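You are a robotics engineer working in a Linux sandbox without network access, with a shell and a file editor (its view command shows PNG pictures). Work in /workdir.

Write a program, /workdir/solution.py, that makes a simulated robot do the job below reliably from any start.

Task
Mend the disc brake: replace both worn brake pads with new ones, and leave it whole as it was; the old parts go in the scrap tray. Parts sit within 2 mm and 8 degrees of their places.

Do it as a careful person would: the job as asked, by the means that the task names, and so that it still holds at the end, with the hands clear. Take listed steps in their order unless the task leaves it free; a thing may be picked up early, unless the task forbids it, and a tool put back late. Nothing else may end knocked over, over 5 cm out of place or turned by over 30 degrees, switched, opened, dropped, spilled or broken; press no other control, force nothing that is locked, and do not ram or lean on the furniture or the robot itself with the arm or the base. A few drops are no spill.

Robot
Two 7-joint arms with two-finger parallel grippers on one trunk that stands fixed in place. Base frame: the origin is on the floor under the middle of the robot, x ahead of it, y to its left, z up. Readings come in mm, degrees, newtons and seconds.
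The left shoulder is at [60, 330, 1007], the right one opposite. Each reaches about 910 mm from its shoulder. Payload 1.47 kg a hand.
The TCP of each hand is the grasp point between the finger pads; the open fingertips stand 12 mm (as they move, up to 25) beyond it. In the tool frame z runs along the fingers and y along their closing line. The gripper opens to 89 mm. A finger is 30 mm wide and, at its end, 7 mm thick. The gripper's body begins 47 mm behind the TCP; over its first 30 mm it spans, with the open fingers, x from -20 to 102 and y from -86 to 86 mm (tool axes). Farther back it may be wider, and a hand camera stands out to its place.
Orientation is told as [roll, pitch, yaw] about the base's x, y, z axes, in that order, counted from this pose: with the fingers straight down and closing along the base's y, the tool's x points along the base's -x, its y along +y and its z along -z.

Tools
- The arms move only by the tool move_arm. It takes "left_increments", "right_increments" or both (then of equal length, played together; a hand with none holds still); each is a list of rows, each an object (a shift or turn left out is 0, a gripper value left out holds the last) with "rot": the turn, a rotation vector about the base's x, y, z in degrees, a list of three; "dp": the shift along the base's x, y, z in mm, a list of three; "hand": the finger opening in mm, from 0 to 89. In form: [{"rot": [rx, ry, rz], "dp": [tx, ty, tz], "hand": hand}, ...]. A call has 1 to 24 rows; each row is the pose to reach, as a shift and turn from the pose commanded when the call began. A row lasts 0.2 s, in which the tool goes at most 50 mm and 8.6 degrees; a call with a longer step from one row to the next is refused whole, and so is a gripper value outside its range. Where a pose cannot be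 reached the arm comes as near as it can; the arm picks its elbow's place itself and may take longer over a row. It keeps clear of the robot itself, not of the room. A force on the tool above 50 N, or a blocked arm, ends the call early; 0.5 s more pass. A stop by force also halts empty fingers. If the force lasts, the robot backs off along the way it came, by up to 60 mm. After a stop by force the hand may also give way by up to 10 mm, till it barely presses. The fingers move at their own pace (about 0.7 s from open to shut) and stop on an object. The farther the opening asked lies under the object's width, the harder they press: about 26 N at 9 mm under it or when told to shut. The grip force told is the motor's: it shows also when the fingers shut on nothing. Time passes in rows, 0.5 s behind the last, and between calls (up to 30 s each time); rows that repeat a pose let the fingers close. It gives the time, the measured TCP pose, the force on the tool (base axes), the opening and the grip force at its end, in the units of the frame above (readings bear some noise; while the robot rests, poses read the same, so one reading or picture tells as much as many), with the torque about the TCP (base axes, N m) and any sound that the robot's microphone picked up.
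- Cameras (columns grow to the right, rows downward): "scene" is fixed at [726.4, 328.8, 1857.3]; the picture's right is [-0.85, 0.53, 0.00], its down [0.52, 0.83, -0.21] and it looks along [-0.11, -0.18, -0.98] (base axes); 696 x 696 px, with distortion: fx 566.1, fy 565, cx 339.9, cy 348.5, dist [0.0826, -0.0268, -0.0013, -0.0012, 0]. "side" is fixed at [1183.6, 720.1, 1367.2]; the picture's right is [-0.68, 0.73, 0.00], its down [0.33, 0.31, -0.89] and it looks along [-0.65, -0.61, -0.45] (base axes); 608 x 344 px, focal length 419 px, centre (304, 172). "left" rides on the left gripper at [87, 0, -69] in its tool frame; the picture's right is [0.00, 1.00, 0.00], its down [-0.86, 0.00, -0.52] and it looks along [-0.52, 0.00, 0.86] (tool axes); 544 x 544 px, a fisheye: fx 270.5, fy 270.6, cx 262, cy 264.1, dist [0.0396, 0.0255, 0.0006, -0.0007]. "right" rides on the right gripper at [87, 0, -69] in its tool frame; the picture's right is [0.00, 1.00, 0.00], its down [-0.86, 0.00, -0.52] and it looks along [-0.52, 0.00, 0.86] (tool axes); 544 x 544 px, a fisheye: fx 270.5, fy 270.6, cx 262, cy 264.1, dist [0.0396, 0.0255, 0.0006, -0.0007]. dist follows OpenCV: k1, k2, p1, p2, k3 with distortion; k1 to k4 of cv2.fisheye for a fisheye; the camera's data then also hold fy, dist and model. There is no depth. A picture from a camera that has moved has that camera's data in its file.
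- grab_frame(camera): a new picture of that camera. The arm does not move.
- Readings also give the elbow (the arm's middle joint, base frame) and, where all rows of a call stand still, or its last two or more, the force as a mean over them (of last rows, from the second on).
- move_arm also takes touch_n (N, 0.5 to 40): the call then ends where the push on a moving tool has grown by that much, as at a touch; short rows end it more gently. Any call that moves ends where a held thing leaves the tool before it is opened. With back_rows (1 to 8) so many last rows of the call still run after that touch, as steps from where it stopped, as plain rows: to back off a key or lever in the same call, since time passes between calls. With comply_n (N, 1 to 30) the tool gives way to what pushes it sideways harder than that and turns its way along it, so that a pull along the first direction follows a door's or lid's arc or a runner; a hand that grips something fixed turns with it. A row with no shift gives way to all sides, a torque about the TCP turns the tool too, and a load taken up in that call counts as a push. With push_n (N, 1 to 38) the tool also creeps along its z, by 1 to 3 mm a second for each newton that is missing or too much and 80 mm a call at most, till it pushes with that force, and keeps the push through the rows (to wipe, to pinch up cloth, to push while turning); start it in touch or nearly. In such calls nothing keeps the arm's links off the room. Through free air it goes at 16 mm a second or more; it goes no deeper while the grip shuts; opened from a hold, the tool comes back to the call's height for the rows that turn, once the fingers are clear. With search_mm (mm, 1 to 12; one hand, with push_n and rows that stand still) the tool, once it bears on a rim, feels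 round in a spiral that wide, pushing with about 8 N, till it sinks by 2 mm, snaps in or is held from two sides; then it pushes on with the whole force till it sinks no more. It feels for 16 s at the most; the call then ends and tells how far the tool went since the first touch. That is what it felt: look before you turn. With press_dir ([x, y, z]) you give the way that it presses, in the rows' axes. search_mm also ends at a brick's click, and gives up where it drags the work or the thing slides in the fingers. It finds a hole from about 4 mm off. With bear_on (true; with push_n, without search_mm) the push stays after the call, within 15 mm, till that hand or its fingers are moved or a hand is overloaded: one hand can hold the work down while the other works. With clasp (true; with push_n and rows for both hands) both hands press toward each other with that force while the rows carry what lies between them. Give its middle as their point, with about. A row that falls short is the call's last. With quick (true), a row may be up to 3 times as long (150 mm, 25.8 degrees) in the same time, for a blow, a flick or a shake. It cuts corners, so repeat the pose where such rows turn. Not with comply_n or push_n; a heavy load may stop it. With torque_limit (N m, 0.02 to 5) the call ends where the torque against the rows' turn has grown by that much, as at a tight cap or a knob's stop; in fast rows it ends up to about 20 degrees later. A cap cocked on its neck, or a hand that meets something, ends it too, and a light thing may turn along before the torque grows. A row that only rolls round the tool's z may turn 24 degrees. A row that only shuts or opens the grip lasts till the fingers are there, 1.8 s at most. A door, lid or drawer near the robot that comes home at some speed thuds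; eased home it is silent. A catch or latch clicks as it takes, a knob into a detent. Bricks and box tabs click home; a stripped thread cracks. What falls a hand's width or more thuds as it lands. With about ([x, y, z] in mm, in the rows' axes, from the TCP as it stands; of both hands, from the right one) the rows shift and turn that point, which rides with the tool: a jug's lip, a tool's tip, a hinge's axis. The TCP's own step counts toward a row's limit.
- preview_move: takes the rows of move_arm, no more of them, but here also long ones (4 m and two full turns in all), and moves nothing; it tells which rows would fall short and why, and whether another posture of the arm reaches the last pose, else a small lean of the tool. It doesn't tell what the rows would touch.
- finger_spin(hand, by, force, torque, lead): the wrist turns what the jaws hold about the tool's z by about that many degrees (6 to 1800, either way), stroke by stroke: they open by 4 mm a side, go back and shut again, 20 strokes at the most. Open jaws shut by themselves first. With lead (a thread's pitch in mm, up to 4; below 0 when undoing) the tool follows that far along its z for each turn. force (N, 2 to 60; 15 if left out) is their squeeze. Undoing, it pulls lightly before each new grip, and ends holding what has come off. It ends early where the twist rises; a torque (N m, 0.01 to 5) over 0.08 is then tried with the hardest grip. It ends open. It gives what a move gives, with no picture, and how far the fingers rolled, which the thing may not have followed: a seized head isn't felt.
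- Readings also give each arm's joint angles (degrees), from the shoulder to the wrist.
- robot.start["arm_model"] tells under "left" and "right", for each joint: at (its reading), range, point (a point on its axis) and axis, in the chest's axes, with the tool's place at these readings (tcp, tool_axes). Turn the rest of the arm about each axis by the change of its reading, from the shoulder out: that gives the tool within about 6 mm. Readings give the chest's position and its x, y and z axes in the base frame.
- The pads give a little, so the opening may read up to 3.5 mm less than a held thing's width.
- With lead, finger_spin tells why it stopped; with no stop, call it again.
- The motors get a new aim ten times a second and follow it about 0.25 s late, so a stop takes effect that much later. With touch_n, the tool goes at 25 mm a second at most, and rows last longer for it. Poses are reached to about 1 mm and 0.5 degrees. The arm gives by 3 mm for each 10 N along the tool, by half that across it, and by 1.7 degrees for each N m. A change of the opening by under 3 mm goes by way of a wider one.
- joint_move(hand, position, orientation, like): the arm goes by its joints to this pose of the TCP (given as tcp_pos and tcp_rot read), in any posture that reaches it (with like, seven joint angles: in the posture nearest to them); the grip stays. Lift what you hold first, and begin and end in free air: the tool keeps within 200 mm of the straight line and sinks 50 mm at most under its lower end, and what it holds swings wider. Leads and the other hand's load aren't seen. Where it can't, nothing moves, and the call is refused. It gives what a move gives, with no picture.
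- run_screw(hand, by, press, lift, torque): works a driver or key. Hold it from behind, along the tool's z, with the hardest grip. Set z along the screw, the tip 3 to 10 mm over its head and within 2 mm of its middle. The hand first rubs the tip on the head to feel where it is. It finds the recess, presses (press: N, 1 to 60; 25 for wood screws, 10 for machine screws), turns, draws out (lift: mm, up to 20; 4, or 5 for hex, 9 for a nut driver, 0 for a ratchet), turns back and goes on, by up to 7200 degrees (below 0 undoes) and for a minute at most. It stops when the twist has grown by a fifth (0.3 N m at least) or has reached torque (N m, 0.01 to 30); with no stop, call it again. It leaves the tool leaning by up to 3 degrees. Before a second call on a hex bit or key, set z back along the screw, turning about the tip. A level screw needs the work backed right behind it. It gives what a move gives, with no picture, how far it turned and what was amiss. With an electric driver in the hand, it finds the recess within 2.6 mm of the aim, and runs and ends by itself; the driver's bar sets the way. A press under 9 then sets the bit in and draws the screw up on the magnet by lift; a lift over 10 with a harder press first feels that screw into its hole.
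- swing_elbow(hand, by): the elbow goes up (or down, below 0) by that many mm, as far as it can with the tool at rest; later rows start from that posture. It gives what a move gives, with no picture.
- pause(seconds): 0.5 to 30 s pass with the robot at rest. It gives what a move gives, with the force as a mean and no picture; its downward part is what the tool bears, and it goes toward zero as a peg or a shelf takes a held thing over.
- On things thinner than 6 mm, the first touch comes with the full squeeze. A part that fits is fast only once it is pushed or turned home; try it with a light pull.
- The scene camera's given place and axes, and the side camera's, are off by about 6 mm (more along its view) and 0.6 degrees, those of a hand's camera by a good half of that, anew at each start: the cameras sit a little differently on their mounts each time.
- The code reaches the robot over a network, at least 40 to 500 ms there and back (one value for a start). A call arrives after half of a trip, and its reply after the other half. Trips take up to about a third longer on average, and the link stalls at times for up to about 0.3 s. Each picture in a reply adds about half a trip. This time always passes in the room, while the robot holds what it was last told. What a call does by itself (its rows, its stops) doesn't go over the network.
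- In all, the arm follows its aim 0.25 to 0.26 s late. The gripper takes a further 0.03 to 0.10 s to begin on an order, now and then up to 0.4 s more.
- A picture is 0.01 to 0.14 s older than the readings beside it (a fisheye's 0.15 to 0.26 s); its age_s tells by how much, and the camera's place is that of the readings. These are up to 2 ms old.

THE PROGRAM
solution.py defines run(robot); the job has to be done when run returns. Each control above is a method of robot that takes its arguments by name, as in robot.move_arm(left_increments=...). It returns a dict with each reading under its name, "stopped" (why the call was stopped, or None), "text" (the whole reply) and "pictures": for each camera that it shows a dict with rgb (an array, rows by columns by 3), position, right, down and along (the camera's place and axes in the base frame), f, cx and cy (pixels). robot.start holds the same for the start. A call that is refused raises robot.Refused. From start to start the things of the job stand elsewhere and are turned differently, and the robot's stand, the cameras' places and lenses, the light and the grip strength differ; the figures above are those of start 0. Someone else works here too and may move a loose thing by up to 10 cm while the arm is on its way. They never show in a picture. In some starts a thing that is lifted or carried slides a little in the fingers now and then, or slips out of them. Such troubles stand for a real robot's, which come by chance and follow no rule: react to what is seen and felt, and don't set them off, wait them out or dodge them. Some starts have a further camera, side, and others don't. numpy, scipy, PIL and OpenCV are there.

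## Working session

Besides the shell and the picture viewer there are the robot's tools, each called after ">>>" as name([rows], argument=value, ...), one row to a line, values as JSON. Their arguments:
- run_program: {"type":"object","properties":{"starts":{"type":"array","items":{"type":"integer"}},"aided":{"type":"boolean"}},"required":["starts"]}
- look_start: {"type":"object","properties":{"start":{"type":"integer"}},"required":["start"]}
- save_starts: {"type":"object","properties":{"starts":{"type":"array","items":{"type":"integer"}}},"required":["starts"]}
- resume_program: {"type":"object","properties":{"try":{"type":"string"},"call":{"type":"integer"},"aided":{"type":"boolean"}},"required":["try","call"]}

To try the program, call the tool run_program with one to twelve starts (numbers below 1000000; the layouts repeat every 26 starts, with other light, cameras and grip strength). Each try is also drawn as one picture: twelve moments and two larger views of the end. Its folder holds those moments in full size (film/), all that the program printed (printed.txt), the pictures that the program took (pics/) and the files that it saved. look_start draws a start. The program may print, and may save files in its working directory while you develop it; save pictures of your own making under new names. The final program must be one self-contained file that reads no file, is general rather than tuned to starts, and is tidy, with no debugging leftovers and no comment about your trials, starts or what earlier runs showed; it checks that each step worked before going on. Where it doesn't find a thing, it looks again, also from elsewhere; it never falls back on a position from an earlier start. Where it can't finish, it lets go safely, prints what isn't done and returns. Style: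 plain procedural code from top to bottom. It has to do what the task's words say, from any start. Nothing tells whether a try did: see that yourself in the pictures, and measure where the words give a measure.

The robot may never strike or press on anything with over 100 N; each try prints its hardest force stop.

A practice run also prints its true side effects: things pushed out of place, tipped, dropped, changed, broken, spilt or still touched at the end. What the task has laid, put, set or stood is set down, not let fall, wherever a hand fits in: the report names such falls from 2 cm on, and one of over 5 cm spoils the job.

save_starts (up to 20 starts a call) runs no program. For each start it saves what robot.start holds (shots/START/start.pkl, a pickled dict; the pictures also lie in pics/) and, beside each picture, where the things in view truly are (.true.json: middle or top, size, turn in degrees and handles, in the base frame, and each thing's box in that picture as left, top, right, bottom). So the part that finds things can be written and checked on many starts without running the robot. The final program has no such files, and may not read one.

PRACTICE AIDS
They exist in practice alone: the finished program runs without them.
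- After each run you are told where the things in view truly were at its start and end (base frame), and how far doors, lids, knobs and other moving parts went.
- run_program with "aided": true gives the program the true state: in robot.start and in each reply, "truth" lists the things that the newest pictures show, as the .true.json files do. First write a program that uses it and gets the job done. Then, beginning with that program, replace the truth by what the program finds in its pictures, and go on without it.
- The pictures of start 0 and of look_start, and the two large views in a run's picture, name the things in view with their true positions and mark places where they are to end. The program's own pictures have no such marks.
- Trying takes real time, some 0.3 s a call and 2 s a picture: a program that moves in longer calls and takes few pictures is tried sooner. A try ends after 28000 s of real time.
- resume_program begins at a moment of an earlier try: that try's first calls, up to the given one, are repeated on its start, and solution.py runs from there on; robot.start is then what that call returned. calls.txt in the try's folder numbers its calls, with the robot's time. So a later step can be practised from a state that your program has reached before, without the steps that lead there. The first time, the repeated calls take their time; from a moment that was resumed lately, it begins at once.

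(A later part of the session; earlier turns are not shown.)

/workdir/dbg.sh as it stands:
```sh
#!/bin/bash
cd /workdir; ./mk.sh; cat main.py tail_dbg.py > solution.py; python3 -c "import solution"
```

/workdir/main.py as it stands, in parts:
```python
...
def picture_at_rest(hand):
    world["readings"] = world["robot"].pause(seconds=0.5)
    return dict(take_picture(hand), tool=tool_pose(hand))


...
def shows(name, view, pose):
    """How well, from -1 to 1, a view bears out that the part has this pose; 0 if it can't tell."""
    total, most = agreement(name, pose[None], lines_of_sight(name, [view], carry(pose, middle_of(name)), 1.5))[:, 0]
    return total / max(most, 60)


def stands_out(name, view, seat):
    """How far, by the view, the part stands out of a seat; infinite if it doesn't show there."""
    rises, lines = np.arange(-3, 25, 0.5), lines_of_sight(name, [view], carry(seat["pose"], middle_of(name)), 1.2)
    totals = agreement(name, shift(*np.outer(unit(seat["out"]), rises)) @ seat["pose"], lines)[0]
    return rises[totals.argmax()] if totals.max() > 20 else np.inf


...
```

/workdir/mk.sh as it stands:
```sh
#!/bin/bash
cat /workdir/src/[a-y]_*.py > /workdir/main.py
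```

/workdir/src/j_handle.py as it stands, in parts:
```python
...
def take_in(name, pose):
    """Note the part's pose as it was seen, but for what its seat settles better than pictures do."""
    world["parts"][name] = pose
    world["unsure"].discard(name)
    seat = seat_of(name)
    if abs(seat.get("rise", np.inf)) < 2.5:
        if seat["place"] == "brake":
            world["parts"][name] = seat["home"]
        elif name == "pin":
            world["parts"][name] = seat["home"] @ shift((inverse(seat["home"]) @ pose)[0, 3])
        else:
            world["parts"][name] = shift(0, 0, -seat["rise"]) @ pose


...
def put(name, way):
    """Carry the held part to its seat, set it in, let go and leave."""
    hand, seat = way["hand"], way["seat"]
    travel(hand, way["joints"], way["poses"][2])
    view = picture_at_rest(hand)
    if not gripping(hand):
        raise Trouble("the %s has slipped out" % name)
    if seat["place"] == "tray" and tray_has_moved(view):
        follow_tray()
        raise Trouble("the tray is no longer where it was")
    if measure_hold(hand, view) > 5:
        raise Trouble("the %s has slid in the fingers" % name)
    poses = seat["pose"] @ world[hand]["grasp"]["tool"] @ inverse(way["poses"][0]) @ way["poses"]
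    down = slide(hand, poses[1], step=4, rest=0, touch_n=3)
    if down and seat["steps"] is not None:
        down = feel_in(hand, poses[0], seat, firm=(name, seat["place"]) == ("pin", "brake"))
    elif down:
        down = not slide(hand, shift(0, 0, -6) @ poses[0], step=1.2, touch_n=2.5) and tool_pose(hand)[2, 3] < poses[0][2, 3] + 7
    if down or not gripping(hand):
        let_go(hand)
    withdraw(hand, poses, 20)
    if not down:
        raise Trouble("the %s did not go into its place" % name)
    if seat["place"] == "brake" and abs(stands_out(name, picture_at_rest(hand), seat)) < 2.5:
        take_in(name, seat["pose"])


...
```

```bash
cd /workdir; python3 - <<'E'
p='src/j_handle.py';s=open(p).read()
s=s.replace('''    if seat["place"] == "brake" and abs(stands_out(name, picture_at_rest(hand), seat)) < 2.5:
        take_in(name, seat["pose"])
''','''    if seat["place"] == "brake":
        view = picture_at_rest(hand)
        if abs(stands_out(name, view, seat)) < 2.5 if name == "pin" else shows(name, view, seat["pose"]) > -0.15:
            take_in(name, seat["pose"])
''')
open(p,'w').write(s)
E
./dbg.sh; cat t31.py; cat t26.py
```

```text
from dev import *
import sys,time
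for s in map(int,sys.argv[1:]):
    L=fullworld(s);W=M.world;old={n:W['parts'].pop(n) for n in M.NEW_PADS}
    for i,n in enumerate(M.NEW_PADS):
        c=M.carry(old[n],M.middle_of(n));k=min((0,1),key=lambda k:np.linalg.norm(np.array(truepads(L)[k]['centre'])-c))
        vs=L['pad%d'%k];t=time.time()
        spot=M.likeliest_place(n,vs,c,28);P,q=M.locate(n,vs,spot);W['parts'][n]=P
        o,r=M.difference(old[n]@M.shift(0,0,21),P@M.shift(0,0,21))
        print('%d.%d d%.1f r%.1f q%.2f t%.0f'%(s,i,M.length(o),M.length(r),q,time.time()-t),end=' | ',flush=True)
from dev import *
import sys
for s in map(int,sys.argv[1:]):
    L=fullworld(s);W=M.world;B=M.inverse(W['brake']);V=L['start']+L['over']
    pass
    t,st=M.find_tray(V);t2,st2=M.find_tray(V+L['cal']);old=W['tray'];truefurniture(L);T=M.inverse(W['tray'])
    f=lambda t:'None' if t is None else '(%.1f,%.1f,%.1f)'%(*(T@t)[:2,3],wrap(yawof(T@t),180))
    g=lambda b:'None' if b is None else '(%.0f,%.0f)'%tuple((B@b)[:2,3])
    print(s,'tray',f(t),f(t2),'%.2f'%st2,flush=True,end=' | ')
```

>>> run_program(starts=[55,60,66,74])

```text
start 55: the program ran to its end; ended at 798 s after 410 calls; force stops 0; side effects: none; picture: runs/025_start55/film.png
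truly, at the start (base frame, mm): pad spacer middle [660.0, 50.0, 920.0], turned 180.0 degrees; new brake pad middle [530.0, -38.0, 827.0], turned 163.0 degrees; new brake pad middle [482.0, 148.0, 831.0], turned 47.0 degrees; pad pin middle [660.0, 55.0, 915.0], turned 180.0 degrees; worn brake pad middle [660.0, 40.0, 911.0], turned 180.0 degrees; worn brake pad middle [660.0, 59.0, 911.0], turned 0.0 degrees; scrap top [675.0, -48.0, 824.0], turned 98.0 degrees; spray bottle trigger middle [481.0, -181.0, 1000.0], turned to -0.0 degrees (shut 0.0, open 20.0); spray bottle middle [510.0, -170.0, 932.0], turned 20.0 degrees; parts brush middle [560.0, -310.0, 837.0], turned -170.0 degrees
truly, at the end (base frame, mm): pad spacer middle [660.0, 49.0, 920.0], turned 180.0 degrees; new brake pad middle [660.0, 59.0, 911.0], turned 0.0 degrees; new brake pad middle [660.0, 41.0, 911.0], turned 180.0 degrees; pad pin middle [660.0, 56.0, 915.0], turned 180.0 degrees; worn brake pad middle [681.0, -76.0, 827.0], turned 8.0 degrees; worn brake pad middle [674.0, -18.0, 830.0], turned -172.0 degrees; scrap top [675.0, -48.0, 824.0], turned 98.0 degrees; spray bottle trigger middle [481.0, -181.0, 1000.0], turned to -0.0 degrees (shut 0.0, open 20.0); grip paste tin middle [540.0, -470.0, 833.0], turned 180.0 degrees
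truly, parts that move: spray bottle trigger turns from 0 (shut) to 20 (open) degrees: -0 at the start, -0 to -0 on the way, -0 at the end; sliding jaw slides from 0 (shut) to 125 (open) mm: 0 at the start, 0 to 0 on the way, 0 at the end
68.26 -124.23   52.8 ] err [0.36 0.66 2.19] F [-0.3 -0.2  1.3] w 33.9 27.8 4.0 T
 606.5   locate second new pad [ -41.   -125.01    7.96] x[-1. -0. -0.] z[-0.  0.  1.] q0.78 cpu2
 606.5 PLAN second new pad -> brake left g0 th0f b13 a-7 [ 4.2  0.  70. ] x[1. 0. 0.] z[0. 0. 1.] cpu1
 618.1   shows second new pad 0.94
 625.0    slide [ -54.26 -125.18   57.6 ] err [-0.38 -0.13  0.62] F [0.6 0.5 0.9] w 33.9 27.7  
 635.9   hold second new pad [-0.62  0.01  1.35] rot-2.5 lead [-1.88 -0.01 -0.76] q1.21 q0 1.21 cpu1
 646.8    slide [ 17.71  -0.23 134.6 ] err [ 0.38 -0.23 17.96] F [ 2.7  1.4 -1.9] w 33.9 28.3 3.5 T
 651.9    slide [ 17.41  -0.24 131.2 ] err [ 0.08 -0.24 14.56] F [ 1.8 -0.2  0.5] w 33.9 27.8 3.75 T
 656.6    slide [ 17.81   0.17 130.5 ] err [ 0.44  0.28 13.86] F [ 0.6  0.2 -0.6] w 33.9 28.2 3.75 T
 660.9    slide [ 17.71   0.57 130.4 ] err [-0.21  0.68 13.76] F [-0.1  0.6 -0.1] w 33.9 28.0 4.0 T
 665.9    slide [ 17.81   0.47 128.1 ] err [ 0.99  0.58 11.46] F [ 1.6 -0.2  0.2] w 33.9 28.1 4.25 T
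 670.5    slide [ 17.71   0.37 127.3 ] err [ 0.39  0.19 10.66] F [-0.1  0.5  0.5] w 33.9 27.8 3.75 T
 674.9    slide [ 17.71   0.57 128.2 ] err [-0.16  0.39 11.56] F [ 0.8  0.6 -0.5] w 33.9 27.6 4.0 T
 679.4    slide [ 17.71  -0.03 127.1 ] err [ 0.95 -0.21 10.46] F [0.4 0.7 0. ] w 33.9 27.8 4.25 T
 684.5    slide [ 17.31  -0.24 124.4 ] err [-0.    0.19  7.76] F [-1.   1.4  0.3] w 33.9 27.9 4.5 T
 688.9    slide [ 17.51  -0.14 123.9 ] err [0.2  0.2  7.26] F [ 0.5  0.  -0.3] w 33.9 27.6 3.75 T
 693.4    slide [ 17.71  -0.03 123.1 ] err [-0.15  0.3   6.46] F [0.7 0.9 0.3] w 33.9 27.9 4.0 T
 706.2   shows second new pad -0.09
 706.2 PLAN spacer -> brake left g0 th0 b4 a-0 [-0.  0. 74.] x[-1.  0.  0.] z[0. 0. 1.] cpu1
 712.3   shows spacer 0.86
 719.6    slide [   5.74 -126.48   74.1 ] err [ 0.23  0.04 -0.01] F [ 0.5 -1.2 -0.4] w 28.3 27.8  
 727.8   hold spacer [ 1.95  1.43 -1.17] rot-2.3 lead [ 0.1  -1.43  1.21] q0.70 q0 0.54 cpu1
 747.2   shows spacer 0.76
 747.2 PLAN pin -> brake left g0 th0f b2 a10 [-17.5   0.   95. ] x[1. 0. 0.] z[0. 0. 1.] cpu0
 753.4   shows pin 0.57
 759.9    slide [-148.56 -125.11   45.3 ] err [-0.08 -0.34  0.41] F [ 0.4 -0.3  0.5] w 10.8 27.5  
 766.5   hold pin [0.   0.01 0.02] rot0.0 lead [-0.   -0.01 -0.02] q0.44 q0 0.43 cpu1
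 774.9    slide [-52.79   0.32 118.  ] err [-21.61   0.32  -0.1 ] F [ 1.7  0.8 -0.3] w 10.4 27.9 3.5 T
 794.5   stands out pin 1.0
The brake has its new pads, and the worn ones are in the scrap tray.
END  797.6

start 60: the program crashed; ended at 1095 s after 644 calls; force stops 0; side effects: none; picture: runs/025_start60/film.png
truly, at the start (base frame, mm): pad spacer middle [550.0, -190.0, 920.0], turned -90.0 degrees; new brake pad middle [584.0, -235.0, 833.0], turned -79.0 degrees; new brake pad middle [458.0, -146.0, 827.0], turned -61.0 degrees; pad pin middle [544.0, -190.0, 915.0], turned -90.0 degrees; worn brake pad middle [560.0, -190.0, 911.0], turned -90.0 degrees; worn brake pad middle [540.0, -190.0, 911.0], turned 90.0 degrees; scrap top [636.0, -144.0, 824.0], turned 87.0 degrees; leaflet middle [527.0, 163.0, 953.0], turned -84.0 degrees; scrap tray middle [636.0, -144.0, 835.0], turned 87.0 degrees
truly, at the end (base frame, mm): pad spacer middle [555.0, -315.0, 854.0], turned -90.0 degrees; new brake pad middle [541.0, -190.0, 911.0], turned 90.0 degrees; new brake pad middle [559.0, -190.0, 911.0], turned -90.0 degrees; pad pin middle [429.0, -315.0, 842.0], turned -90.0 degrees; worn brake pad middle [638.0, -115.0, 830.0], turned -5.0 degrees; worn brake pad middle [625.0, -169.0, 830.0], turned 130.0 degrees; scrap top [636.0, -144.0, 824.0], turned 87.0 degrees; scrap tray middle [636.0, -144.0, 835.0], turned 87.0 degrees; leaflet middle [527.0, 163.0, 953.0], turned -84.0 degrees; spray bottle trigger middle [780.0, -369.0, 1000.0], turned to -0.0 degrees (shut 0.0, open 20.0); spray bottle middle [770.0, -340.0, 932.0], turned 110.0 degrees; slide gauge middle [861.0, -10.0, 826.0], turned -90.0 degrees; sliding jaw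 middle [878.0, 51.0, 828.0], slid to 0.0 (shut 0.0, open 125.0)
truly, parts that move: spray bottle trigger turns from 0 (shut) to 20 (open) degrees: -0 at the start, -0 to -0 on the way, -0 at the end; sliding jaw slides from 0 (shut) to 125 (open) mm: 0 at the start, 0 to 0 on the way, 0 at the end
 1.  ] q0.13 cpu2
1018.7   locate second new pad [10.75 -0.09 69.74] x[0.99 0.   0.16] z[-0.16 -0.01  0.99] q0.13 cpu2
1018.7   locate second new pad [ 6.84 -0.02 69.75] x[1.   0.   0.06] z[-0.06 -0.01  1.  ] q0.12 cpu2
1018.7   locate second new pad [ 6.94  0.54 69.44] x[ 1.   -0.02  0.07] z[-0.07 -0.02  1.  ] q0.13 cpu2
1070.9   locate second new pad [ 2.15 33.59 33.51] x[-0.06  1.   -0.01] z[-0.74 -0.05 -0.67] q0.00 cpu2
1070.9   locate second new pad [-1.83 37.05 31.  ] x[ 0.    0.99 -0.14] z[-0.3  -0.13 -0.94] q0.04 cpu2
1070.9   locate second new pad [12.36 32.75 16.88] x[-0.26 -0.96  0.12] z[-0.91  0.29  0.31] q0.01 cpu2
1070.9   locate second new pad [-1.23 37.33 32.23] x[ 0.06  1.   -0.03] z[-0.32 -0.01 -0.95] q0.04 cpu2
END 1094.5
Traceback (most recent call last):
  File "solution.py", line 1687, in run
    try: _run(_Proxy(robot))
         ~~~~^^^^^^^^^^^^^^^
  File "solution.py", line 1614, in run
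    bring(*steps[0])
    ~~~~~^^^^^^^^^^^
  File "solution.py", line 1510, in bring
    find(name)
    ~~~~^^^^^^
  File "solution.py", line 1345, in find
    near = likeliest_place(name, overview, centre, 380, rejected)
  File "solution.py", line 1055, in likeliest_place
    shares[shares > 0] *= ~covers(view, pixels[shares > 0], grown(alike(name), 3))
                           ~~~~~~^^^^^^^^^^^^^^^^^^^^^^^^^^^^^^^^^^^^^^^^^^^^^^^^^
  File "solution.py", line 626, in covers
    enter, leave = trace(eye_pose(view)[:3, 3], rays(view, pixels), boxes)
                                                ~~~~^^^^^^^^^^^^^^
  File "solution.py", line 579, in rays
    flat = cv2.undistortPoints(flat[:, None], np.eye(3), np.array(view.get("dist", np.zeros(5))))[:, 0]
           ~~~~~~~~~~~~~~~~~~~^^^^^^^^^^^^^^^^^^^^^^^^^^^^^^^^^^^^^^^^^^^^^^^^^^^^^^^^^^^^^^^^^^^
cv2.error: OpenCV(4.12.0) /io/opencv/modules/calib3d/src/undistort.dispatch.cpp:347: error: (-215:Assertion failed) CV_IS_MAT(_src) && CV_IS_MAT(_dst) && (_src->rows == 1 || _src->cols == 1) && (_dst->rows == 1 || _dst->cols == 1) && _src->cols + _src->rows - 1 == _dst->rows + _dst->cols - 1 && (CV_MAT_TYPE(_src->type) == CV_32FC2 || CV_MAT_TYPE(_src->type) == CV_64FC2) && (CV_MAT_TYPE(_dst->type) == CV_32FC2 || CV_MAT_TYPE(_dst->type) == CV_64FC2) in function 'cvUndistortPointsInternal'

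start 66: the program ran to its end; ended at 756 s after 453 calls; force stops 0; side effects: none; picture: runs/025_start66/film.png
truly, at the start (base frame, mm): pad spacer middle [600.0, -40.0, 920.0], turned -90.0 degrees; new brake pad middle [572.0, 43.0, 831.0], turned 165.0 degrees; new brake pad middle [539.0, -129.0, 831.0], turned -66.0 degrees; pad pin middle [594.0, -40.0, 915.0], turned -90.0 degrees; worn brake pad middle [610.0, -40.0, 911.0], turned -90.0 degrees; worn brake pad middle [590.0, -40.0, 911.0], turned 90.0 degrees; scrap top [485.0, 95.0, 824.0], turned -90.0 degrees; scrap tray middle [485.0, 95.0, 835.0], turned -90.0 degrees
truly, at the end (base frame, mm): pad spacer middle [600.0, -39.0, 920.0], turned -90.0 degrees; new brake pad middle [591.0, -40.0, 911.0], turned 90.0 degrees; new brake pad middle [609.0, -40.0, 911.0], turned -90.0 degrees; pad pin middle [595.0, -40.0, 915.0], turned -90.0 degrees; worn brake pad middle [485.0, 125.0, 827.0], turned -180.0 degrees; worn brake pad middle [485.0, 75.0, 830.0], turned -180.0 degrees; scrap top [485.0, 95.0, 824.0], turned -90.0 degrees
truly, parts that move: spray bottle trigger turns from 0 (shut) to 20 (open) degrees: -0 at the start, -0 to -0 on the way, -0 at the end; sliding jaw slides from 0 (shut) to 125 (open) mm: 0 at the start, 0 to 0 on the way, 0 at the end
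new pad 0.87
 566.6    slide [-23.33 163.13  28.03] err [-0.3   0.02 -1.01] F [-0.8  0.2 -0.1] w 9.9 27.7  
 575.0   hold second new pad [0.72 0.04 0.43] rot-1.2 lead [ 0.49  0.29 -0.5 ] q1.02 q0 0.98 cpu1
 581.0    slide [-143.63  -23.04   28.33] err [ 0.12 -1.17  6.51] F [0.8 0.7 0.9] w 9.9 27.8 2.5 T
 596.9   locate second new pad [-160.12   12.92    3.58] x[ 0.04 -0.07  1.  ] z[ 0.5  -0.86 -0.08] q1.19 cpu2
 596.9 PLAN second new pad -> rack right g0 th45f b4 a-10 [ -40.05 -125.01    8.3 ] x[-1.  0.  0.] z[0. 0. 1.] cpu0
 605.3   shows second new pad 0.93
 611.1    slide [-136.44  -27.25   27.93] err [0.26 0.18 0.58] F [0.8 0.4 0.1] w 33.9 28.0  
 620.8   hold second new pad [0.75 0.08 4.02] rot0.8 lead [ 1.89  0.06 -3.56] q0.86 q0 0.82 cpu1
 627.5    slide [ -69.65 -124.72   56.53] err [0.9  0.24 3.08] F [0.7 0.2 0.4] w 33.9 28.1 3.5 T
 642.0   locate second new pad [ -39.01 -124.95    8.6 ] x[-1.    0.   -0.08] z[-0.08  0.    1.  ] q1.07 cpu2
 642.0 PLAN second new pad -> brake right g0 th0 b11 a7 [-4.2 -0.  70. ] x[-1.  0.  0.] z[0. 0. 1.] cpu1
 649.4   shows second new pad 0.89
 655.5    slide [ -55.95 -124.94   58.73] err [-0.25 -0.13  0.36] F [-1.3  0.2  0.6] w 34.2 28.0  
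 662.4   hold second new pad [-0.18  0.2   0.17] rot-0.7 lead [-0.58 -0.2  -0.33] q0.67 q0 0.67 cpu1
 675.0    slide [-17.31   0.32 121.73] err [-0.12  0.32  2.74] F [0.1 0.1 0.3] w 34.2 27.8 3.5 T
 681.1   shows second new pad -0.11
 681.1 PLAN spacer -> brake right g0 th0f b4 a0 [-0. -0. 74.] x[ 1. -0.  0.] z[0. 0. 1.] cpu1
 685.5   shows spacer 0.87
 691.8    slide [   3.45 -124.8    74.83] err [ 0.16 -0.39  0.69] F [-0.5 -0.1  0.5] w 28.1 27.5  
 698.2   hold spacer [-1.85 -0.23  1.77] rot0.3 lead [-1.58  0.23 -1.77] q0.93 q0 0.93 cpu1
 709.7    slide [  0.19   0.6  141.13] err [0.02 0.6  2.97] F [-0.6 -0.2  1.1] w 28.1 27.8 3.5 T
 715.6   shows spacer 0.69
 715.6 PLAN pin -> brake right g0 th0f b2 a10 [-17.5  -0.   95. ] x[ 1. -0.  0.] z[0. 0. 1.] cpu0
 720.5   shows pin 0.63
 725.9    slide [-149.45 -124.83   44.53] err [-0.62  0.   -0.36] F [ 0.1  0.5 -0.4] w 10.8 28.0  
 731.1   hold pin [-0.   -0.22 -0.08] rot0.0 lead [0.   0.22 0.08] q0.90 q0 0.86 cpu1
 738.5    slide [-54.21   0.36 117.03] err [-22.49   0.36  -0.4 ] F [ 1.9  0.3 -1. ] w 10.8 27.6 3.5 T
 743.7    slide [-33.91   0.34 116.73] err [-4.69  0.34 -0.7 ] F [-9.6 -2.4  2.5] w 10.8 28.2 12  heard: snap
 750.1   stands out pin 0.0
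The brake has its new pads, and the worn ones are in the scrap tray.
END  755.5

start 74: the program ran to its end; ended at 903 s after 512 calls; force stops 0; side effects: none; picture: runs/025_start74/film.png
truly, at the start (base frame, mm): pad spacer middle [467.0, -467.0, 920.0], turned 135.0 degrees; new brake pad middle [471.0, -574.0, 827.0], turned -128.0 degrees; new brake pad middle [414.0, -268.0, 833.0], turned -3.0 degrees; pad pin middle [471.0, -463.0, 915.0], turned 135.0 degrees; worn brake pad middle [460.0, -473.0, 911.0], turned 135.0 degrees; worn brake pad middle [473.0, -460.0, 911.0], turned -45.0 degrees; scrap top [562.0, -401.0, 824.0], turned 178.0 degrees; spray bottle trigger middle [177.0, -503.0, 1000.0], turned to -0.0 degrees (shut 0.0, open 20.0); spray bottle middle [205.0, -516.0, 932.0], turned -25.0 degrees; scrap tray middle [562.0, -401.0, 835.0], turned 178.0 degrees; parts brush middle [141.0, -651.0, 837.0], turned 145.0 degrees; slide gauge middle [374.0, -814.0, 826.0], turned 135.0 degrees
truly, at the end (base frame, mm): pad spacer middle [466.0, -467.0, 920.0], turned 135.0 degrees; new brake pad middle [460.0, -473.0, 911.0], turned 135.0 degrees; new brake pad middle [473.0, -460.0, 911.0], turned -45.0 degrees; pad pin middle [471.0, -463.0, 915.0], turned 135.0 degrees; worn brake pad middle [588.0, -391.0, 830.0], turned -47.0 degrees; worn brake pad middle [542.0, -406.0, 830.0], turned 134.0 degrees; scrap top [562.0, -401.0, 824.0], turned 178.0 degrees; spray bottle trigger middle [177.0, -503.0, 1000.0], turned to -0.0 degrees (shut 0.0, open 20.0); spray bottle middle [205.0, -516.0, 932.0], turned -25.0 degrees; parts brush middle [141.0, -651.0, 837.0], turned 145.0 degrees
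truly, parts that move: spray bottle trigger turns from 0 (shut) to 20 (open) degrees: -0 at the start, -0 to -0 on the way, -0 at the end; sliding jaw slides from 0 (shut) to 125 (open) mm: 0 at the start, 0 to 0 on the way, 0 at the end
5  -0.45  1.85] F [0.2 0.2 0.4] w 34.0 27.1 4.5 T
 710.4   locate second new pad [ -82.98 -125.46    8.23] x[-1.   -0.   -0.05] z[-0.05  0.01  1.  ] q0.97 cpu2
 710.4 PLAN second new pad -> brake right g0 th0f b11 a-7 [ 4.2  0.  70. ] x[1. 0. 0.] z[0. 0. 1.] cpu1
 721.8   shows second new pad 0.95
 728.0    slide [ -98.58 -124.93   58.9 ] err [-0.13 -0.02  0.14] F [1.3 1.1 0.2] w 34.1 27.1  
 736.9   hold second new pad [-0.31  0.15  0.94] rot-0.5 lead [-0.61 -0.15 -0.81] q1.18 q0 1.09 cpu1
 748.8    slide [ 16.8   -0.19 122.3 ] err [-0.07 -0.19  3.74] F [-0.6 -0.1 -0.1] w 34.1 27.5 3.5 T
 755.1   shows second new pad -0.26
 765.8   locate second new pad [ 4.51 -0.06 70.89] x[1. 0. 0.] z[-0.01 -0.01  1.  ] q0.27 cpu2
 765.8   locate second new pad [ 6.53  1.46 70.52] x[ 1.   -0.    0.06] z[-0.06 -0.05  1.  ] q0.27 cpu3
 765.8   locate second new pad [ 4.56  0.03 70.82] x[1.   0.01 0.01] z[-0.01 -0.01  1.  ] q0.26 cpu2
 765.8   locate second new pad [ 4.3  -0.38 70.74] x[ 1.    0.01 -0.  ] z[ 0. -0.  1.] q0.27 cpu2
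 810.6   locate second new pad [ 5.44 -0.4  71.01] x[ 1.   -0.    0.03] z[-0.03  0.    1.  ] q0.49 cpu2
 810.6   locate second new pad [ 3.84 -0.44 71.11] x[ 1.    0.   -0.01] z[0.01 0.   1.  ] q0.48 cpu3
 810.6   locate second new pad [ 2.5  -0.15 71.23] x[ 1.    0.01 -0.05] z[ 0.05 -0.    1.  ] q0.53 cpu3
 810.6   locate second new pad [ 3.05 -0.61 71.16] x[ 1.    0.   -0.03] z[0.03 0.01 1.  ] q0.54 cpu2
 810.6 PLAN spacer -> brake right g0 th0 b4 a-0 [-0.  0. 74.] x[-1.  0.  0.] z[0. 0. 1.] cpu0
 830.0   shows spacer 0.89
 836.6    slide [   6.   -125.44   74.5 ] err [ 0.05 -0.19  0.33] F [0.4 0.4 0. ] w 27.9 27.1  
 843.2   hold spacer [-1.39 -0.27  1.48] rot-1.3 lead [-2.43  0.28 -1.46] q1.01 q0 0.92 cpu1
 854.7    slide [  0.61  -0.43 140.6 ] err [-0.42 -0.43  1.38] F [0.4 0.3 1. ] w 27.9 27.0 3.5 T
 861.2   shows spacer 0.81
 861.2 PLAN pin -> brake right g0 th0 b2 a-10 [-17.5   0.   95. ] x[1. 0. 0.] z[0. 0. 1.] cpu0
 868.0   shows pin 0.71
 873.8    slide [-148.93 -124.86   44.4 ] err [-0.15 -0.09 -0.49] F [-0.8 -1.1 -1. ] w 11.0 26.6  
 879.8   hold pin [-0.    0.71 -0.19] rot-0.0 lead [0.   0.71 0.19] q0.63 q0 0.32 cpu1
 888.9    slide [-48.19   0.22 117.5 ] err [-17.17   0.22   0.2 ] F [-0.6  0.4 -0.1] w 11.0 27.0 3.5 T
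 893.4    slide [-33.19  -0.47 117.6 ] err [-4.68 -0.47  0.3 ] F [-8.6  0.7 -0.2] w 11.0 27.1 12  heard: snap
 900.2   stands out pin 1.0
The brake has its new pads, and the worn ones are in the scrap tray.
END  903.2
```

```bash
cd /workdir; cut -c1-170 runs/025_start60/printed.txt | head -150; cat t28.py
```

```text
CAL 31 31 0.139 [-5.67  0.73 -0.58  0.12 -0.09  0.27 -0.43  1.02  0.02 -1.07 -0.09 -0.13 -0.11]
  41.8 SURVEY right [ 550.42 -189.99  820.02] [('tray', array([86., 46.])), ('bottle', array([ 204., -137.])), ('leaflet', array([-113.,  343.]))] cpu11
  58.6   locate first new pad [ 54.39 -41.16   8.27] x[-0.01 -0.01  1.  ] z[-0.98 -0.19 -0.01] q0.85 cpu2
  76.4   locate second new pad [-73.13  54.09   4.13] x[-0.08 -0.05  0.99] z[-0.87 -0.48 -0.1 ] q0.92 cpu2
  76.4 PLAN pin -> rack right g0 th0f b2 a10 [-133.09 -124.87   22.1 ] x[ 1. -0.  0.] z[0. 0. 1.] cpu0
  83.6   shows pin 0.74
  91.7    slide [-33.62   0.05 117.28] err [-0.12  0.05 -0.51] F [-0.5 -0.5  0.2] w 10.8 26.5  
  94.2    slide [-73.32   0.3  117.48] err [ 0.18  0.3  -0.31] F [ 0.1  0.2 -0.1] w 10.8 26.9 20  heard: pop
  98.5   hold pin [ 0.   -0.31 -0.24] rot0.0 lead [0.   0.31 0.24] q0.83 q0 0.72 cpu1
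 122.9   locate pin [-132.91 -125.26   21.85] x[ 1.   -0.01  0.02] z[-0.02 -0.01  1.  ] q1.06 cpu7
 122.9 PLAN spacer -> rack right g0 th0f b4 a0 [   4.71 -125.14    8.1 ] x[ 1. -0.  0.] z[0. 0. 1.] cpu0
 135.3   shows spacer 0.96
 144.3    slide [  0.38   0.09 139.98] err [ 0.38  0.09 -0.09] F [ 0.2 -0.5  0.2] w 27.8 27.2  
 151.0   hold spacer [ 0.82 -0.43 -0.59] rot-0.8 lead [0.14 0.43 0.59] q0.96 q0 0.81 cpu1
 158.7    slide [   5.33 -125.21   74.18] err [ 0.24 -0.06  2.8 ] F [-0.8  0.2  1.1] w 27.8 26.8 3.5 T
 173.7   locate spacer [   4.76 -124.14    7.91] x[ 1.    0.   -0.03] z[ 0.04 -0.02  1.  ] q0.71 cpu2
 173.7   locate spacer [   5.31 -123.84    8.07] x[ 1.    0.01 -0.01] z[ 0.01 -0.03  1.  ] q0.64 cpu2
 173.7   locate spacer [   5.46 -123.94    8.1 ] x[ 1.    0.01 -0.  ] z[ 0.   -0.03  1.  ] q0.64 cpu2
 173.7   locate spacer [   5.66 -123.45    8.07] x[1.   0.01 0.  ] z[-0.   -0.04  1.  ] q0.65 cpu2
 173.7 PLAN first worn pad -> tray right g0 th30f b6 a-7 [88.51 82.32  4.  ] x[0.05 0.71 0.71] z[-0.05 -0.7   0.71] cpu1
 189.7   shows first worn pad 0.76
 198.0    slide [ 24.68   0.02 120.38] err [-0.69  0.02  0.67] F [0.9 0.2 0.4] w 33.6 27.1  
 205.5   hold first worn pad [ 0.42 -0.08 -0.01] rot-1.3 lead [-0.1  -0.31 -0.25] q1.50 q0 1.47 cpu1
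 211.9    slide [87.5  61.6  54.38] err [0.42 0.37 6.27] F [-0.2  0.6  1.6] w 33.6 26.7 2.5 T
 228.9   locate first worn pad [89.49 95.75  4.74] x[-0.   -0.04  1.  ] z[-0.09 -1.   -0.04] q1.00 cpu2
 228.9 PLAN second worn pad -> tray right g0 th30f b8 a-0 [65.17 13.33  4.  ] x[-0.53 -0.47  0.71] z[0.53 0.47 0.71] cpu1
 239.3   shows second worn pad 0.66
 248.1    slide [-18.52   0.17 121.78] err [-0.21  0.17  0.3 ] F [-0.2  0.4  0.1] w 34.1 27.3  
 261.3   hold second worn pad [ 0.49  0.04 -0.08] rot-0.9 lead [-0.05  0.01 -0.12] q1.36 q0 1.31 cpu1
 267.4    slide [84.74 30.39 50.48] err [-0.38 -0.36  5.74] F [-0.5  0.3  1.2] w 34.1 26.6 2.5 T
 286.3   locate second worn pad [58.44  7.61  5.64] x[0.02 0.02 1.  ] z[ 0.76  0.65 -0.03] q1.28 cpu2
 286.3 PLAN first new pad -> bench right g3 th75 b1 a-3 [-138.94   66.62    3.92] x[-0.04  0.08  1.  ] z[-0.5   0.86 -0.09] cpu3
 300.0   shows first new pad 0.74
 305.9    slide [ 21.66 -67.48  37.18] err [0.26 0.16 0.08] F [ 0.4  0.1 -0.3] w 10.1 26.9  
 318.4   hold first new pad [0.69 0.96 0.72] rot14.4 lead [-3.29 -1.23 -4.19] q0.78 q0 0.15 cpu1
Setback: the first new pad has slid in the fingers
 321.0 PLAN first new pad -> bench right g3 th61 b-1 a-2 [-71.35 -45.64   3.92] x[-0.08  0.04  1.  ] z[-0.86  0.5  -0.09] cpu41
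 359.5   hold first new pad [ 1.25  1.15 -1.4 ] rot0.0 lead [-1.93 -0.94  0.49] q0.92 q0 0.83 cpu1
 365.2    slide [-117.26  -46.16   29.88] err [0.15 0.63 6.64] F [-0.4  0.6 -0.6] w 10.1 26.6 2.5 T
 381.4   locate first new pad [-70.61 -43.97   3.9 ] x[-0.09  0.04  1.  ] z[-0.87  0.48 -0.1 ] q1.10 cpu2
 381.4 PLAN first new pad -> rack right g0 th30f b2 a-10 [ -83.29 -124.97    8.3 ] x[ 1. -0.  0.] z[0. 0. 1.] cpu0
 392.8   shows first new pad 0.90
 398.9    slide [-118.    -17.86   24.88] err [-0.51  0.22  0.49] F [0.1 0.4 0.3] w 33.9 26.7  
 408.8   hold first new pad [1.51 0.34 3.71] rot1.8 lead [ 0.56 -0.33 -4.48] q0.95 q0 0.48 cpu1
 415.6    slide [ -55.97 -124.98   63.48] err [0.   0.04 2.26] F [-0.3  0.1  0. ] w 33.9 27.6 3.5 T
 432.9   locate first new pad [ -83.81 -125.2     7.81] x[ 1.    0.01 -0.05] z[0.05 0.01 1.  ] q0.96 cpu2
 432.9 PLAN first new pad -> brake right g0 th0f b8 a0 [ 4.2  0.  70. ] x[ 1. -0.  0.] z[0. 0. 1.] cpu1
 439.6   shows first new pad 0.90
 445.5    slide [ -75.77 -124.31   61.88] err [-0.27  0.51  0.2 ] F [ 0.8  0.1 -0.4] w 34.4 26.7  
Setback: the first new pad has slipped out
 492.9   locate first new pad [-58.91 -68.42   7.64] x[-0.1   0.33  0.94] z[-0.99 -0.12 -0.07] q1.03 cpu2
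 492.9 PLAN first new pad -> bench right g1 th90 b4 a0 [-71.35 -45.64   3.92] x[-0.08  0.04  1.  ] z[-0.86  0.5  -0.09] cpu4
 504.4   shows first new pad 0.93
 510.3    slide [-98.64 -63.63  31.48] err [-0.16 -0.2  -0.04] F [-0.1 -0.3  0.5] w 10.0 27.6  
 515.9   hold first new pad [ 0.53 -0.13 -0.42] rot2.6 lead [-0.36 -0.83  0.43] q0.95 q0 0.84 cpu1
 522.3    slide [-105.79  -26.14   27.88] err [-0.3   0.02  5.23] F [-1.2 -0.   0.2] w 10.0 26.2 2.5 T
 539.1   locate first new pad [-71.84 -46.08   4.88] x[-0.1   0.08  0.99] z[-0.86  0.49 -0.13] q0.89 cpu2
 539.1 PLAN first new pad -> bench right g1 th90f b2 a-4 [-149.83  -26.26    3.92] x[-0.    0.09  1.  ] z[-0.    1.   -0.09] cpu4
 550.9   shows first new pad 0.87
 556.9    slide [-104.39  -22.74   29.88] err [ 0.64 -0.15  0.25] F [-0.3 -0.5  0.3] w 9.8 27.1  
 563.5   hold first new pad [0.14 1.1  0.1 ] rot-1.3 lead [-0.09 -1.1   0.09] q0.73 q0 0.62 cpu1
 569.4    slide [-145.84   12.81   30.38] err [ 0.35 -0.4   5.98] F [-0.9  0.7  0.2] w 9.8 27.1 2.5 T
 585.5   locate first new pad [-148.82  -27.1     3.63] x[-0.01  0.1   0.99] z[-0.    0.99 -0.1 ] q0.91 cpu2
 585.5 PLAN first new pad -> bench right g2 th90f b4 a3 [-139.12  -23.38    3.92] x[-0.04  0.08  1.  ] z[-0.5   0.86 -0.09] cpu4
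 597.1   shows first new pad 0.91
 603.0    slide [-142.14   12.21   27.78] err [ 0.2  -0.43 -0.13] F [ 1.2 -0.3  0.5] w 10.2 27.2  
 608.8   hold first new pad [-1.17  1.55  1.22] rot9.8 lead [ 1.08 -1.4  -2.17] q0.79 q0 0.64 cpu1
 614.9    slide [-148.34   17.1    28.98] err [0.19 0.47 5.92] F [-0.9  0.4 -0.4] w 10.2 27.1 2.5 T
 633.5   locate first new pad [-139.46  -23.38    3.33] x[-0.04  0.08  1.  ] z[-0.48  0.87 -0.09] q1.08 cpu2
 633.5 PLAN first new pad -> rack right g0 th30f b2 a-10 [ -83.29 -124.97    8.3 ] x[ 1. -0.  0.] z[0. 0. 1.] cpu0
 641.9   shows first new pad 0.92
 647.8    slide [-165.25   23.38   24.68] err [-0.03  0.05  0.31] F [-0.2 -0.6  1. ] w 34.1 26.5  
 656.8   hold first new pad [-0.65  0.3   0.45] rot1.3 lead [ 0.02 -0.3  -0.42] q1.12 q0 1.10 cpu1
 663.8    slide [ -57.67 -125.28   59.48] err [-0.17 -0.27  2.22] F [ 0.3  0.  -1. ] w 34.1 27.0 3.5 T
 682.8   locate first new pad [ -83.21 -125.1     7.62] x[ 1.    0.01 -0.02] z[0.02 0.   1.  ] q0.80 cpu2
 682.8 PLAN first new pad -> brake right g0 th15f b6 a0 [-4.2  0.  70. ] x[-1.  0.  0.] z[0. 0. 1.] cpu1
 689.9   shows first new pad 0.95
 695.9    slide [ -71.37 -124.9    63.68] err [ 0.34 -0.08  0.48] F [-0.6 -0.1  0.2] w 34.2 27.0  
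 704.4   hold first new pad [-0.11 -0.07  0.7 ] rot-0.1 lead [ 0.33 -0.07 -0.64] q1.07 q0 1.04 cpu1
 716.1    slide [-15.42   0.07 126.18] err [-0.29  0.07  3.31] F [ 0.8 -0.1 -0.8] w 34.2 26.7 3.5 T
 722.1   shows first new pad 0.38
 722.1 PLAN second new pad -> bench right g1 th90f b4 a0 [-131.11   74.47    3.92] x[-0.08  0.04  1.  ] z[-0.86  0.5  -0.09] cpu5
 731.7   shows second new pad 0.93
 737.7    slide [-107.46   34.95   28.98] err [0.29 0.14 0.53] F [ 0.1  0.6 -0.3] w 9.8 27.1  
 744.4   hold second new pad [0.42 1.32 0.42] rot0.8 lead [ 1.44 -0.2  -0.3 ] q0.63 q0 0.62 cpu1
 750.4    slide [-165.54   94.28   29.58] err [-0.32  0.19  6.45] F [0.8 0.4 0.7] w 9.8 27.3 2.5 T
 767.1   locate second new pad [-131.23   75.28    3.42] x[-0.08  0.05  1.  ] z[-0.87  0.49 -0.1 ] q1.06 cpu2
 767.1 PLAN second new pad -> rack right g0 th30f b2 a-10 [ -83.29 -124.97    8.3 ] x[ 1. -0.  0.] z[0. 0. 1.] cpu0
 780.4   shows second new pad 0.89
 786.5    slide [-177.45  101.77   24.58] err [ 0.31 -0.02  0.66] F [ 0.  -0.1 -0.2] w 34.0 27.1  
 795.4   hold second new pad [0.27 0.35 0.03] rot0.7 lead [ 0.61 -0.35 -0.34] q1.26 q0 1.22 cpu1
 799.5    slide [ -56.97 -125.08   75.48] err [ 0.13 -0.06 18.7 ] F [ 0.6  0.6 -0.3] w 34.0 26.4 3.5 T
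 803.0    slide [ -56.67 -125.28   75.38] err [ 0.43 -0.26 18.6 ] F [-0.2  0.4  0.4] w 34.0 26.7 3.75 T
 809.5    slide [ -57.27 -125.08   59.08] err [ 0.28 -0.06  2.3 ] F [-0.8  0.4  0.2] w 34.0 26.6 4.0 T
 826.8   locate second new pad [ -83.62 -125.13    7.88] x[ 1.   -0.01 -0.02] z[0.02 0.   1.  ] q0.91 cpu2
 826.8 PLAN second new pad -> brake right g0 th0f b8 a-7 [ 4.2  0.  70. ] x[ 1. -0.  0.] z[0. 0. 1.] cpu1
 833.7   shows second new pad 0.93
 839.7    slide [ -69.67 -124.9    61.68] err [-0.08  0.09 -0.01] F [-0.4 -1.5  0.7] w 33.8 26.9  
 845.7   hold second new pad [-1.72  0.23 -1.2 ] rot4.8 lead [ 1.15 -0.23  0.27] q0.93 q0 0.88 cpu1
 851.8    slide [ 22.68   0.22 153.78] err [ 2.56  0.22 34.09] F [ 0.1 -0.4  0.5] w 33.8 26.9 3.5 T
 857.8    slide [ 20.18   0.41 139.18] err [ 0.06  0.41 19.49] F [-0.8 -0.1  0.4] w 33.8 26.7 3.75 T
 861.4    slide [ 20.08   0.21 138.98] err [-0.07  0.01 19.29] F [ 0.6 -1.3  0.2] w 33.8 27.3 3.75 T
 864.9    slide [ 20.08   0.11 138.78] err [ 0.48 -0.09 19.09] F [ 0.1 -0.4 -0.3] w 33.8 27.4 4.0 T
 868.5    slide [ 19.98   0.11 138.88] err [-0.72 -0.09 19.19] F [-0.2 -0.2 -0.2] w 33.8 27.2 4.25 T
 872.3    slide [ 19.78   0.21 138.78] err [-0.37 -0.59 19.09] F [ 0.  -0.4  1.3] w 33.8 27.0 4.5 T
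 875.8    slide [ 19.98  -0.39 138.98] err [-0.17  0.01 19.29] F [-0.2  0.8  1.1] w 33.8 27.0 4.75 T
 879.5    slide [ 19.98   0.41 138.68] err [-0.17  0.21 18.99] F [-0.6  0.9  0. ] w 33.8 27.0 5.0 T
 883.2    slide [ 20.08   0.31 138.88] err [ 0.48  0.11 19.19] F [ 0.8 -0.4  0.9] w 33.8 27.3 5.25 T
 887.2    slide [ 20.08   0.21 138.78] err [-0.62  0.01 19.09] F [-0.6  0.2 -0.3] w 33.8 26.9 5.5 T
 890.8    slide [ 20.08   0.11 138.88] err [-0.07 -0.69 19.19] F [-1.4 -0.3  0.7] w 33.8 27.1 5.75 T
 894.5    slide [ 20.08   0.11 138.88] err [-0.07  0.51 19.19] F [-0.   0.2  0.9] w 33.8 27.0 6.0 T
 898.5    slide [ 19.88  -0.59 138.68] err [ 0.28 -0.19 18.99] F [0.7 0.5 1.7] w 33.8 27.4 6.25 T
 902.4    slide [ 19.98   0.21 138.78] err [-0.72 -0.59 19.09] F [-3.9 -0.9  1.8] w 33.8 27.1 6.5 T
 905.9    slide [ 19.68   0.41 141.08] err [ 0.08 -0.39 21.39] F [-0.5 -0.4  0.2] w 33.8 27.2 6.75 T
 910.0    slide [ 20.28   0.11 138.98] err [-0.42  0.51 19.29] F [-0.7  0.1  0.2] w 33.8 26.8 7.0 T
 913.9    slide [ 20.28  -0.09 138.78] err [-0.97 -0.29 19.09] F [-1.7 -0.5  0.4] w 33.8 26.7 7.25 T
 917.9    slide [ 19.88  -0.29 138.68] err [ 0.83 -0.49 18.99] F [1.4 0.4 0.3] w 33.8 27.1 7.5 T
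 921.8    slide [ 20.28   0.71 138.78] err [ 0.13 -0.69 19.09] F [-3.4 -2.1  1.3] w 33.8 27.2 7.75 T
 925.7    slide [ 19.88  -0.79 138.68] err [-0.27  0.21 18.99] F [-1.8 -0.6 -0.7] w 33.8 26.3 8.0 T
 929.4    slide [ 19.58   1.11 141.88] err [ 0.53  0.31 22.19] F [0.3 0.1 0.9] w 33.8 27.0 8 T
 933.8    slide [ 20.38  -0.19 138.58] err [-0.87  0.21 18.89] F [-4.6  0.3  1.3] w 33.8 27.6 8 T
Setback: the second new pad did not go into its place
 938.5 PLAN second new pad -> rack right g0 th5f b9 a-9 [ -39.29 -125.05    8.3 ] x[ 1. -0.  0.] z[0. 0. 1.] cpu0
 942.7   hold second new pad [1.45 0.07 1.85] rot-5.1 lead [-1.55 -0.07 -0.58] q1.24 q0 0.82 cpu0
 948.2    slide [ -26.97 -124.85   72.88] err [-0.38  0.23 12.97] F [-0.8  0.4  0.8] w 33.8 27.1 3.5 T
 953.6    slide [ -26.47 -125.04   61.98] err [0.12 0.03 2.07] F [0.1 0.  0. ] w 33.8 26.9 3.75 T
 967.4   locate second new pad [ -38.66 -124.38    8.77] x[ 1.  0. -0.] z[ 0.   -0.02  1.  ] q0.76 cpu2
 967.4 PLAN second new pad -> brake right g0 th15f b10 a-7 [ 4.2  0.  70. ] x[ 1. -0.  0.] z[0. 0. 1.] cpu1
 976.2   shows second new pad 0.96
 982.7    slide [ -22.37 -124.94   57.08] err [ 0.05  0.45 -0.11] F [-0.4  0.2  0.7] w 33.9 26.9  
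 989.9   hold second new pad [0.47 0.27 0.01] rot-1.2 lead [-0.15 -0.27  0.1 ] q1.07 q0 1.07 cpu1
1001.7    slide [ 20.18   0.01 119.28] err [-0.17  0.01  3.08] F [-0.3  0.1  1. ] w 33.9 27.4 3.5 T
1008.4   shows second new pad -0.34
1018.7   locate second new pad [ 6.95  0.38 69.54] x[ 1.   -0.02  0.07] z[-0.07 -0.02  1.  ] q0.13 cpu2
1018.7   locate second new pad [10.75 -0.09 69.74] x[0.99 0.   0.16] z[-0.16 -0.01  0.99] q0.13 cpu2
1018.7   locate second new pad [ 6.84 -0.02 69.75] x[1.   0.   0.06] z[-0.06 -0.01  1.  ] q0.12 cpu2
1018.7   locate second new pad [ 6.94  0.54 69.44] x[ 1.   -0.02  0.07] z[-0.07 -0.02  1.  ] q0.13 cpu2
1070.9   locate second new pad [ 2.15 33.59 33.51] x[-0.06  1.   -0.01] z[-0.74 -0.05 -0.67] q0.00 cpu2
1070.9   locate second new pad [-1.83 37.05 31.  ] x[ 0.    0.99 -0.14] z[-0.3  -0.13 -0.94] q0.04 cpu2
1070.9   locate second new pad [12.36 32.75 16.88] x[-0.26 -0.96  0.12] z[-0.91  0.29  0.31] q0.01 cpu2
1070.9   locate second new pad [-1.23 37.33 32.23] x[ 0.06  1.   -0.03] z[-0.32 -0.01 -0.95] q0.04 cpu2
END 1094.5
Traceback (most recent call last):
  File "solution.py", line 1687, in run
    try: _run(_Proxy(robot))
         ~~~~^^^^^^^^^^^^^^^
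from dev import *
import sys
run=sys.argv[1]; sel=[int(a) for a in sys.argv[2:]]
ims=[]
if not sel:
    L=pickle.load(open(glob.glob(f'runs/{run}/log.pkl')[0],'rb'))
    print(' | '.join('%d %s %s %.2f t%.0f'%(i,e['kind'],e['name'],e['quality'],e['world']['readings']['t']) for i,e in enumerate(L['log'])));sys.exit()
for i in sel:
    e=entry(run,i)
    for v in e['views']:
        n=e['name'];P=e['pose'];c=M.carry(P,M.middle_of(n)+(8*M.X if n=='pin' else 0))
        b=M.placed(P,M.PARTS[n]['looks']);w=[]
        if e['kind']=='hold':
            h=v['camera'];P0=v['tool']@M.inverse(M.world[h]['grasp']['tool']);w=[M.placed(P0,M.part_boxes(n))]
        v2=dict(v);cm=M.colour_map(v,M.PARTS[n]['colour']);v2['rgb']=np.uint8(np.stack([cm*255,v['free']*80,v['free']*80],-1))
        o=M.surroundings([n])
        ims.append(np.vstack([closeup(v,c,75,320,boxes=[b],others=o,text='%d %s'%(i,e['kind'])),closeup(v2,c,75,320,boxes=[b],others=o,wires=w,gamma=1)]))
save('v/a.png',grid(ims,min(5,len(ims))))
```

View /workdir/runs/025_start55/film.png

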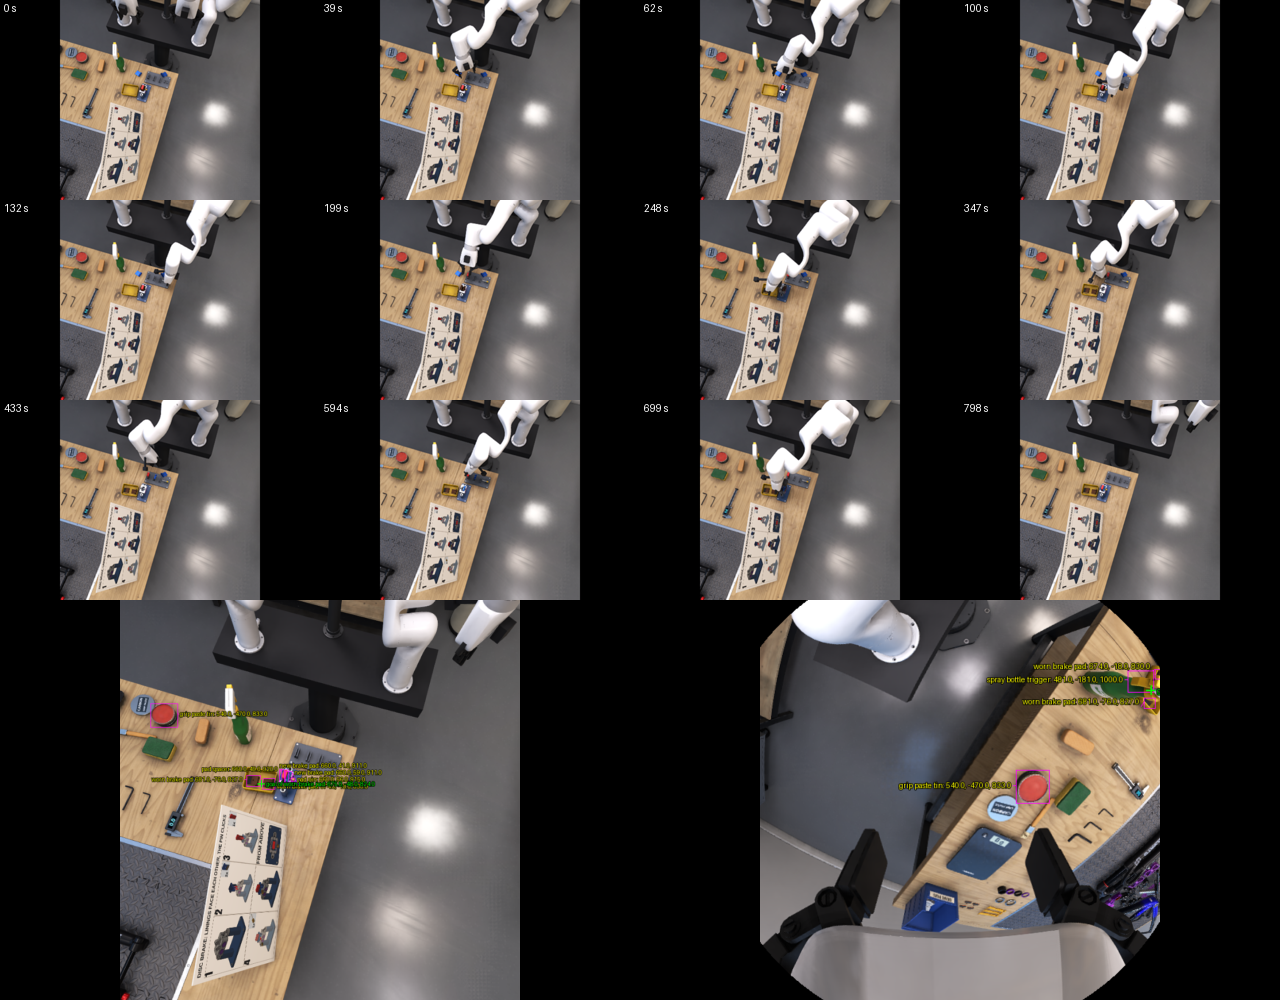

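```bash
cd /workdir; export OMP_NUM_THREADS=1; sed -i "s/e\['quality'\],e\['world'\]/e['quality'],e['world']/" t28.py; python3 t28.py 025_start60 | fold -w 4000
```

```text
0 locate first new pad 0.85 t59 | 1 locate second new pad 0.92 t76 | 2 shows pin 0.74 t84 | 3 hold pin 0.83 t98 | 4 locate pin 1.06 t123 | 5 shows spacer 0.96 t135 | 6 hold spacer 0.96 t151 | 7 locate spacer 0.71 t174 | 8 locate spacer 0.64 t174 | 9 locate spacer 0.64 t174 | 10 locate spacer 0.65 t174 | 11 shows first worn pad 0.76 t190 | 12 hold first worn pad 1.50 t206 | 13 locate first worn pad 1.00 t229 | 14 shows second worn pad 0.66 t239 | 15 hold second worn pad 1.36 t261 | 16 locate second worn pad 1.28 t286 | 17 shows first new pad 0.74 t300 | 18 hold first new pad 0.78 t318 | 19 hold first new pad 0.92 t360 | 20 locate first new pad 1.10 t381 | 21 shows first new pad 0.90 t393 | 22 hold first new pad 0.95 t409 | 23 locate first new pad 0.96 t433 | 24 shows first new pad 0.90 t440 | 25 locate first new pad 1.03 t493 | 26 shows first new pad 0.93 t504 | 27 hold first new pad 0.95 t516 | 28 locate first new pad 0.89 t539 | 29 shows first new pad 0.87 t551 | 30 hold first new pad 0.73 t564 | 31 locate first new pad 0.91 t586 | 32 shows first new pad 0.91 t597 | 33 hold first new pad 0.79 t609 | 34 locate first new pad 1.08 t634 | 35 shows first new pad 0.92 t642 | 36 hold first new pad 1.12 t657 | 37 locate first new pad 0.80 t683 | 38 shows first new pad 0.95 t690 | 39 hold first new pad 1.07 t704 | 40 shows first new pad 0.38 t722 | 41 shows second new pad 0.93 t732 | 42 hold second new pad 0.63 t744 | 43 locate second new pad 1.06 t767 | 44 shows second new pad 0.89 t780 | 45 hold second new pad 1.26 t795 | 46 locate second new pad 0.91 t827 | 47 shows second new pad 0.93 t834 | 48 hold second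 new pad 0.93 t846 | 49 hold second new pad 1.24 t943 | 50 locate second new pad 0.76 t967 | 51 shows second new pad 0.96 t976 | 52 hold second new pad 1.07 t990 | 53 shows second new pad -0.34 t1008 | 54 locate second new pad 0.13 t1019 | 55 locate second new pad 0.13 t1019 | 56 locate second new pad 0.12 t1019 | 57 locate second new pad 0.13 t1019 | 58 locate second new pad 0.00 t1071 | 59 locate second new pad 0.04 t1071 | 60 locate second new pad 0.01 t1071 | 61 locate second new pad 0.04 t1071
```

```bash
cd /workdir; export OMP_NUM_THREADS=1; python3 t28.py 025_start60 48 49 52 40 53 54
```

```text
(no output)
```

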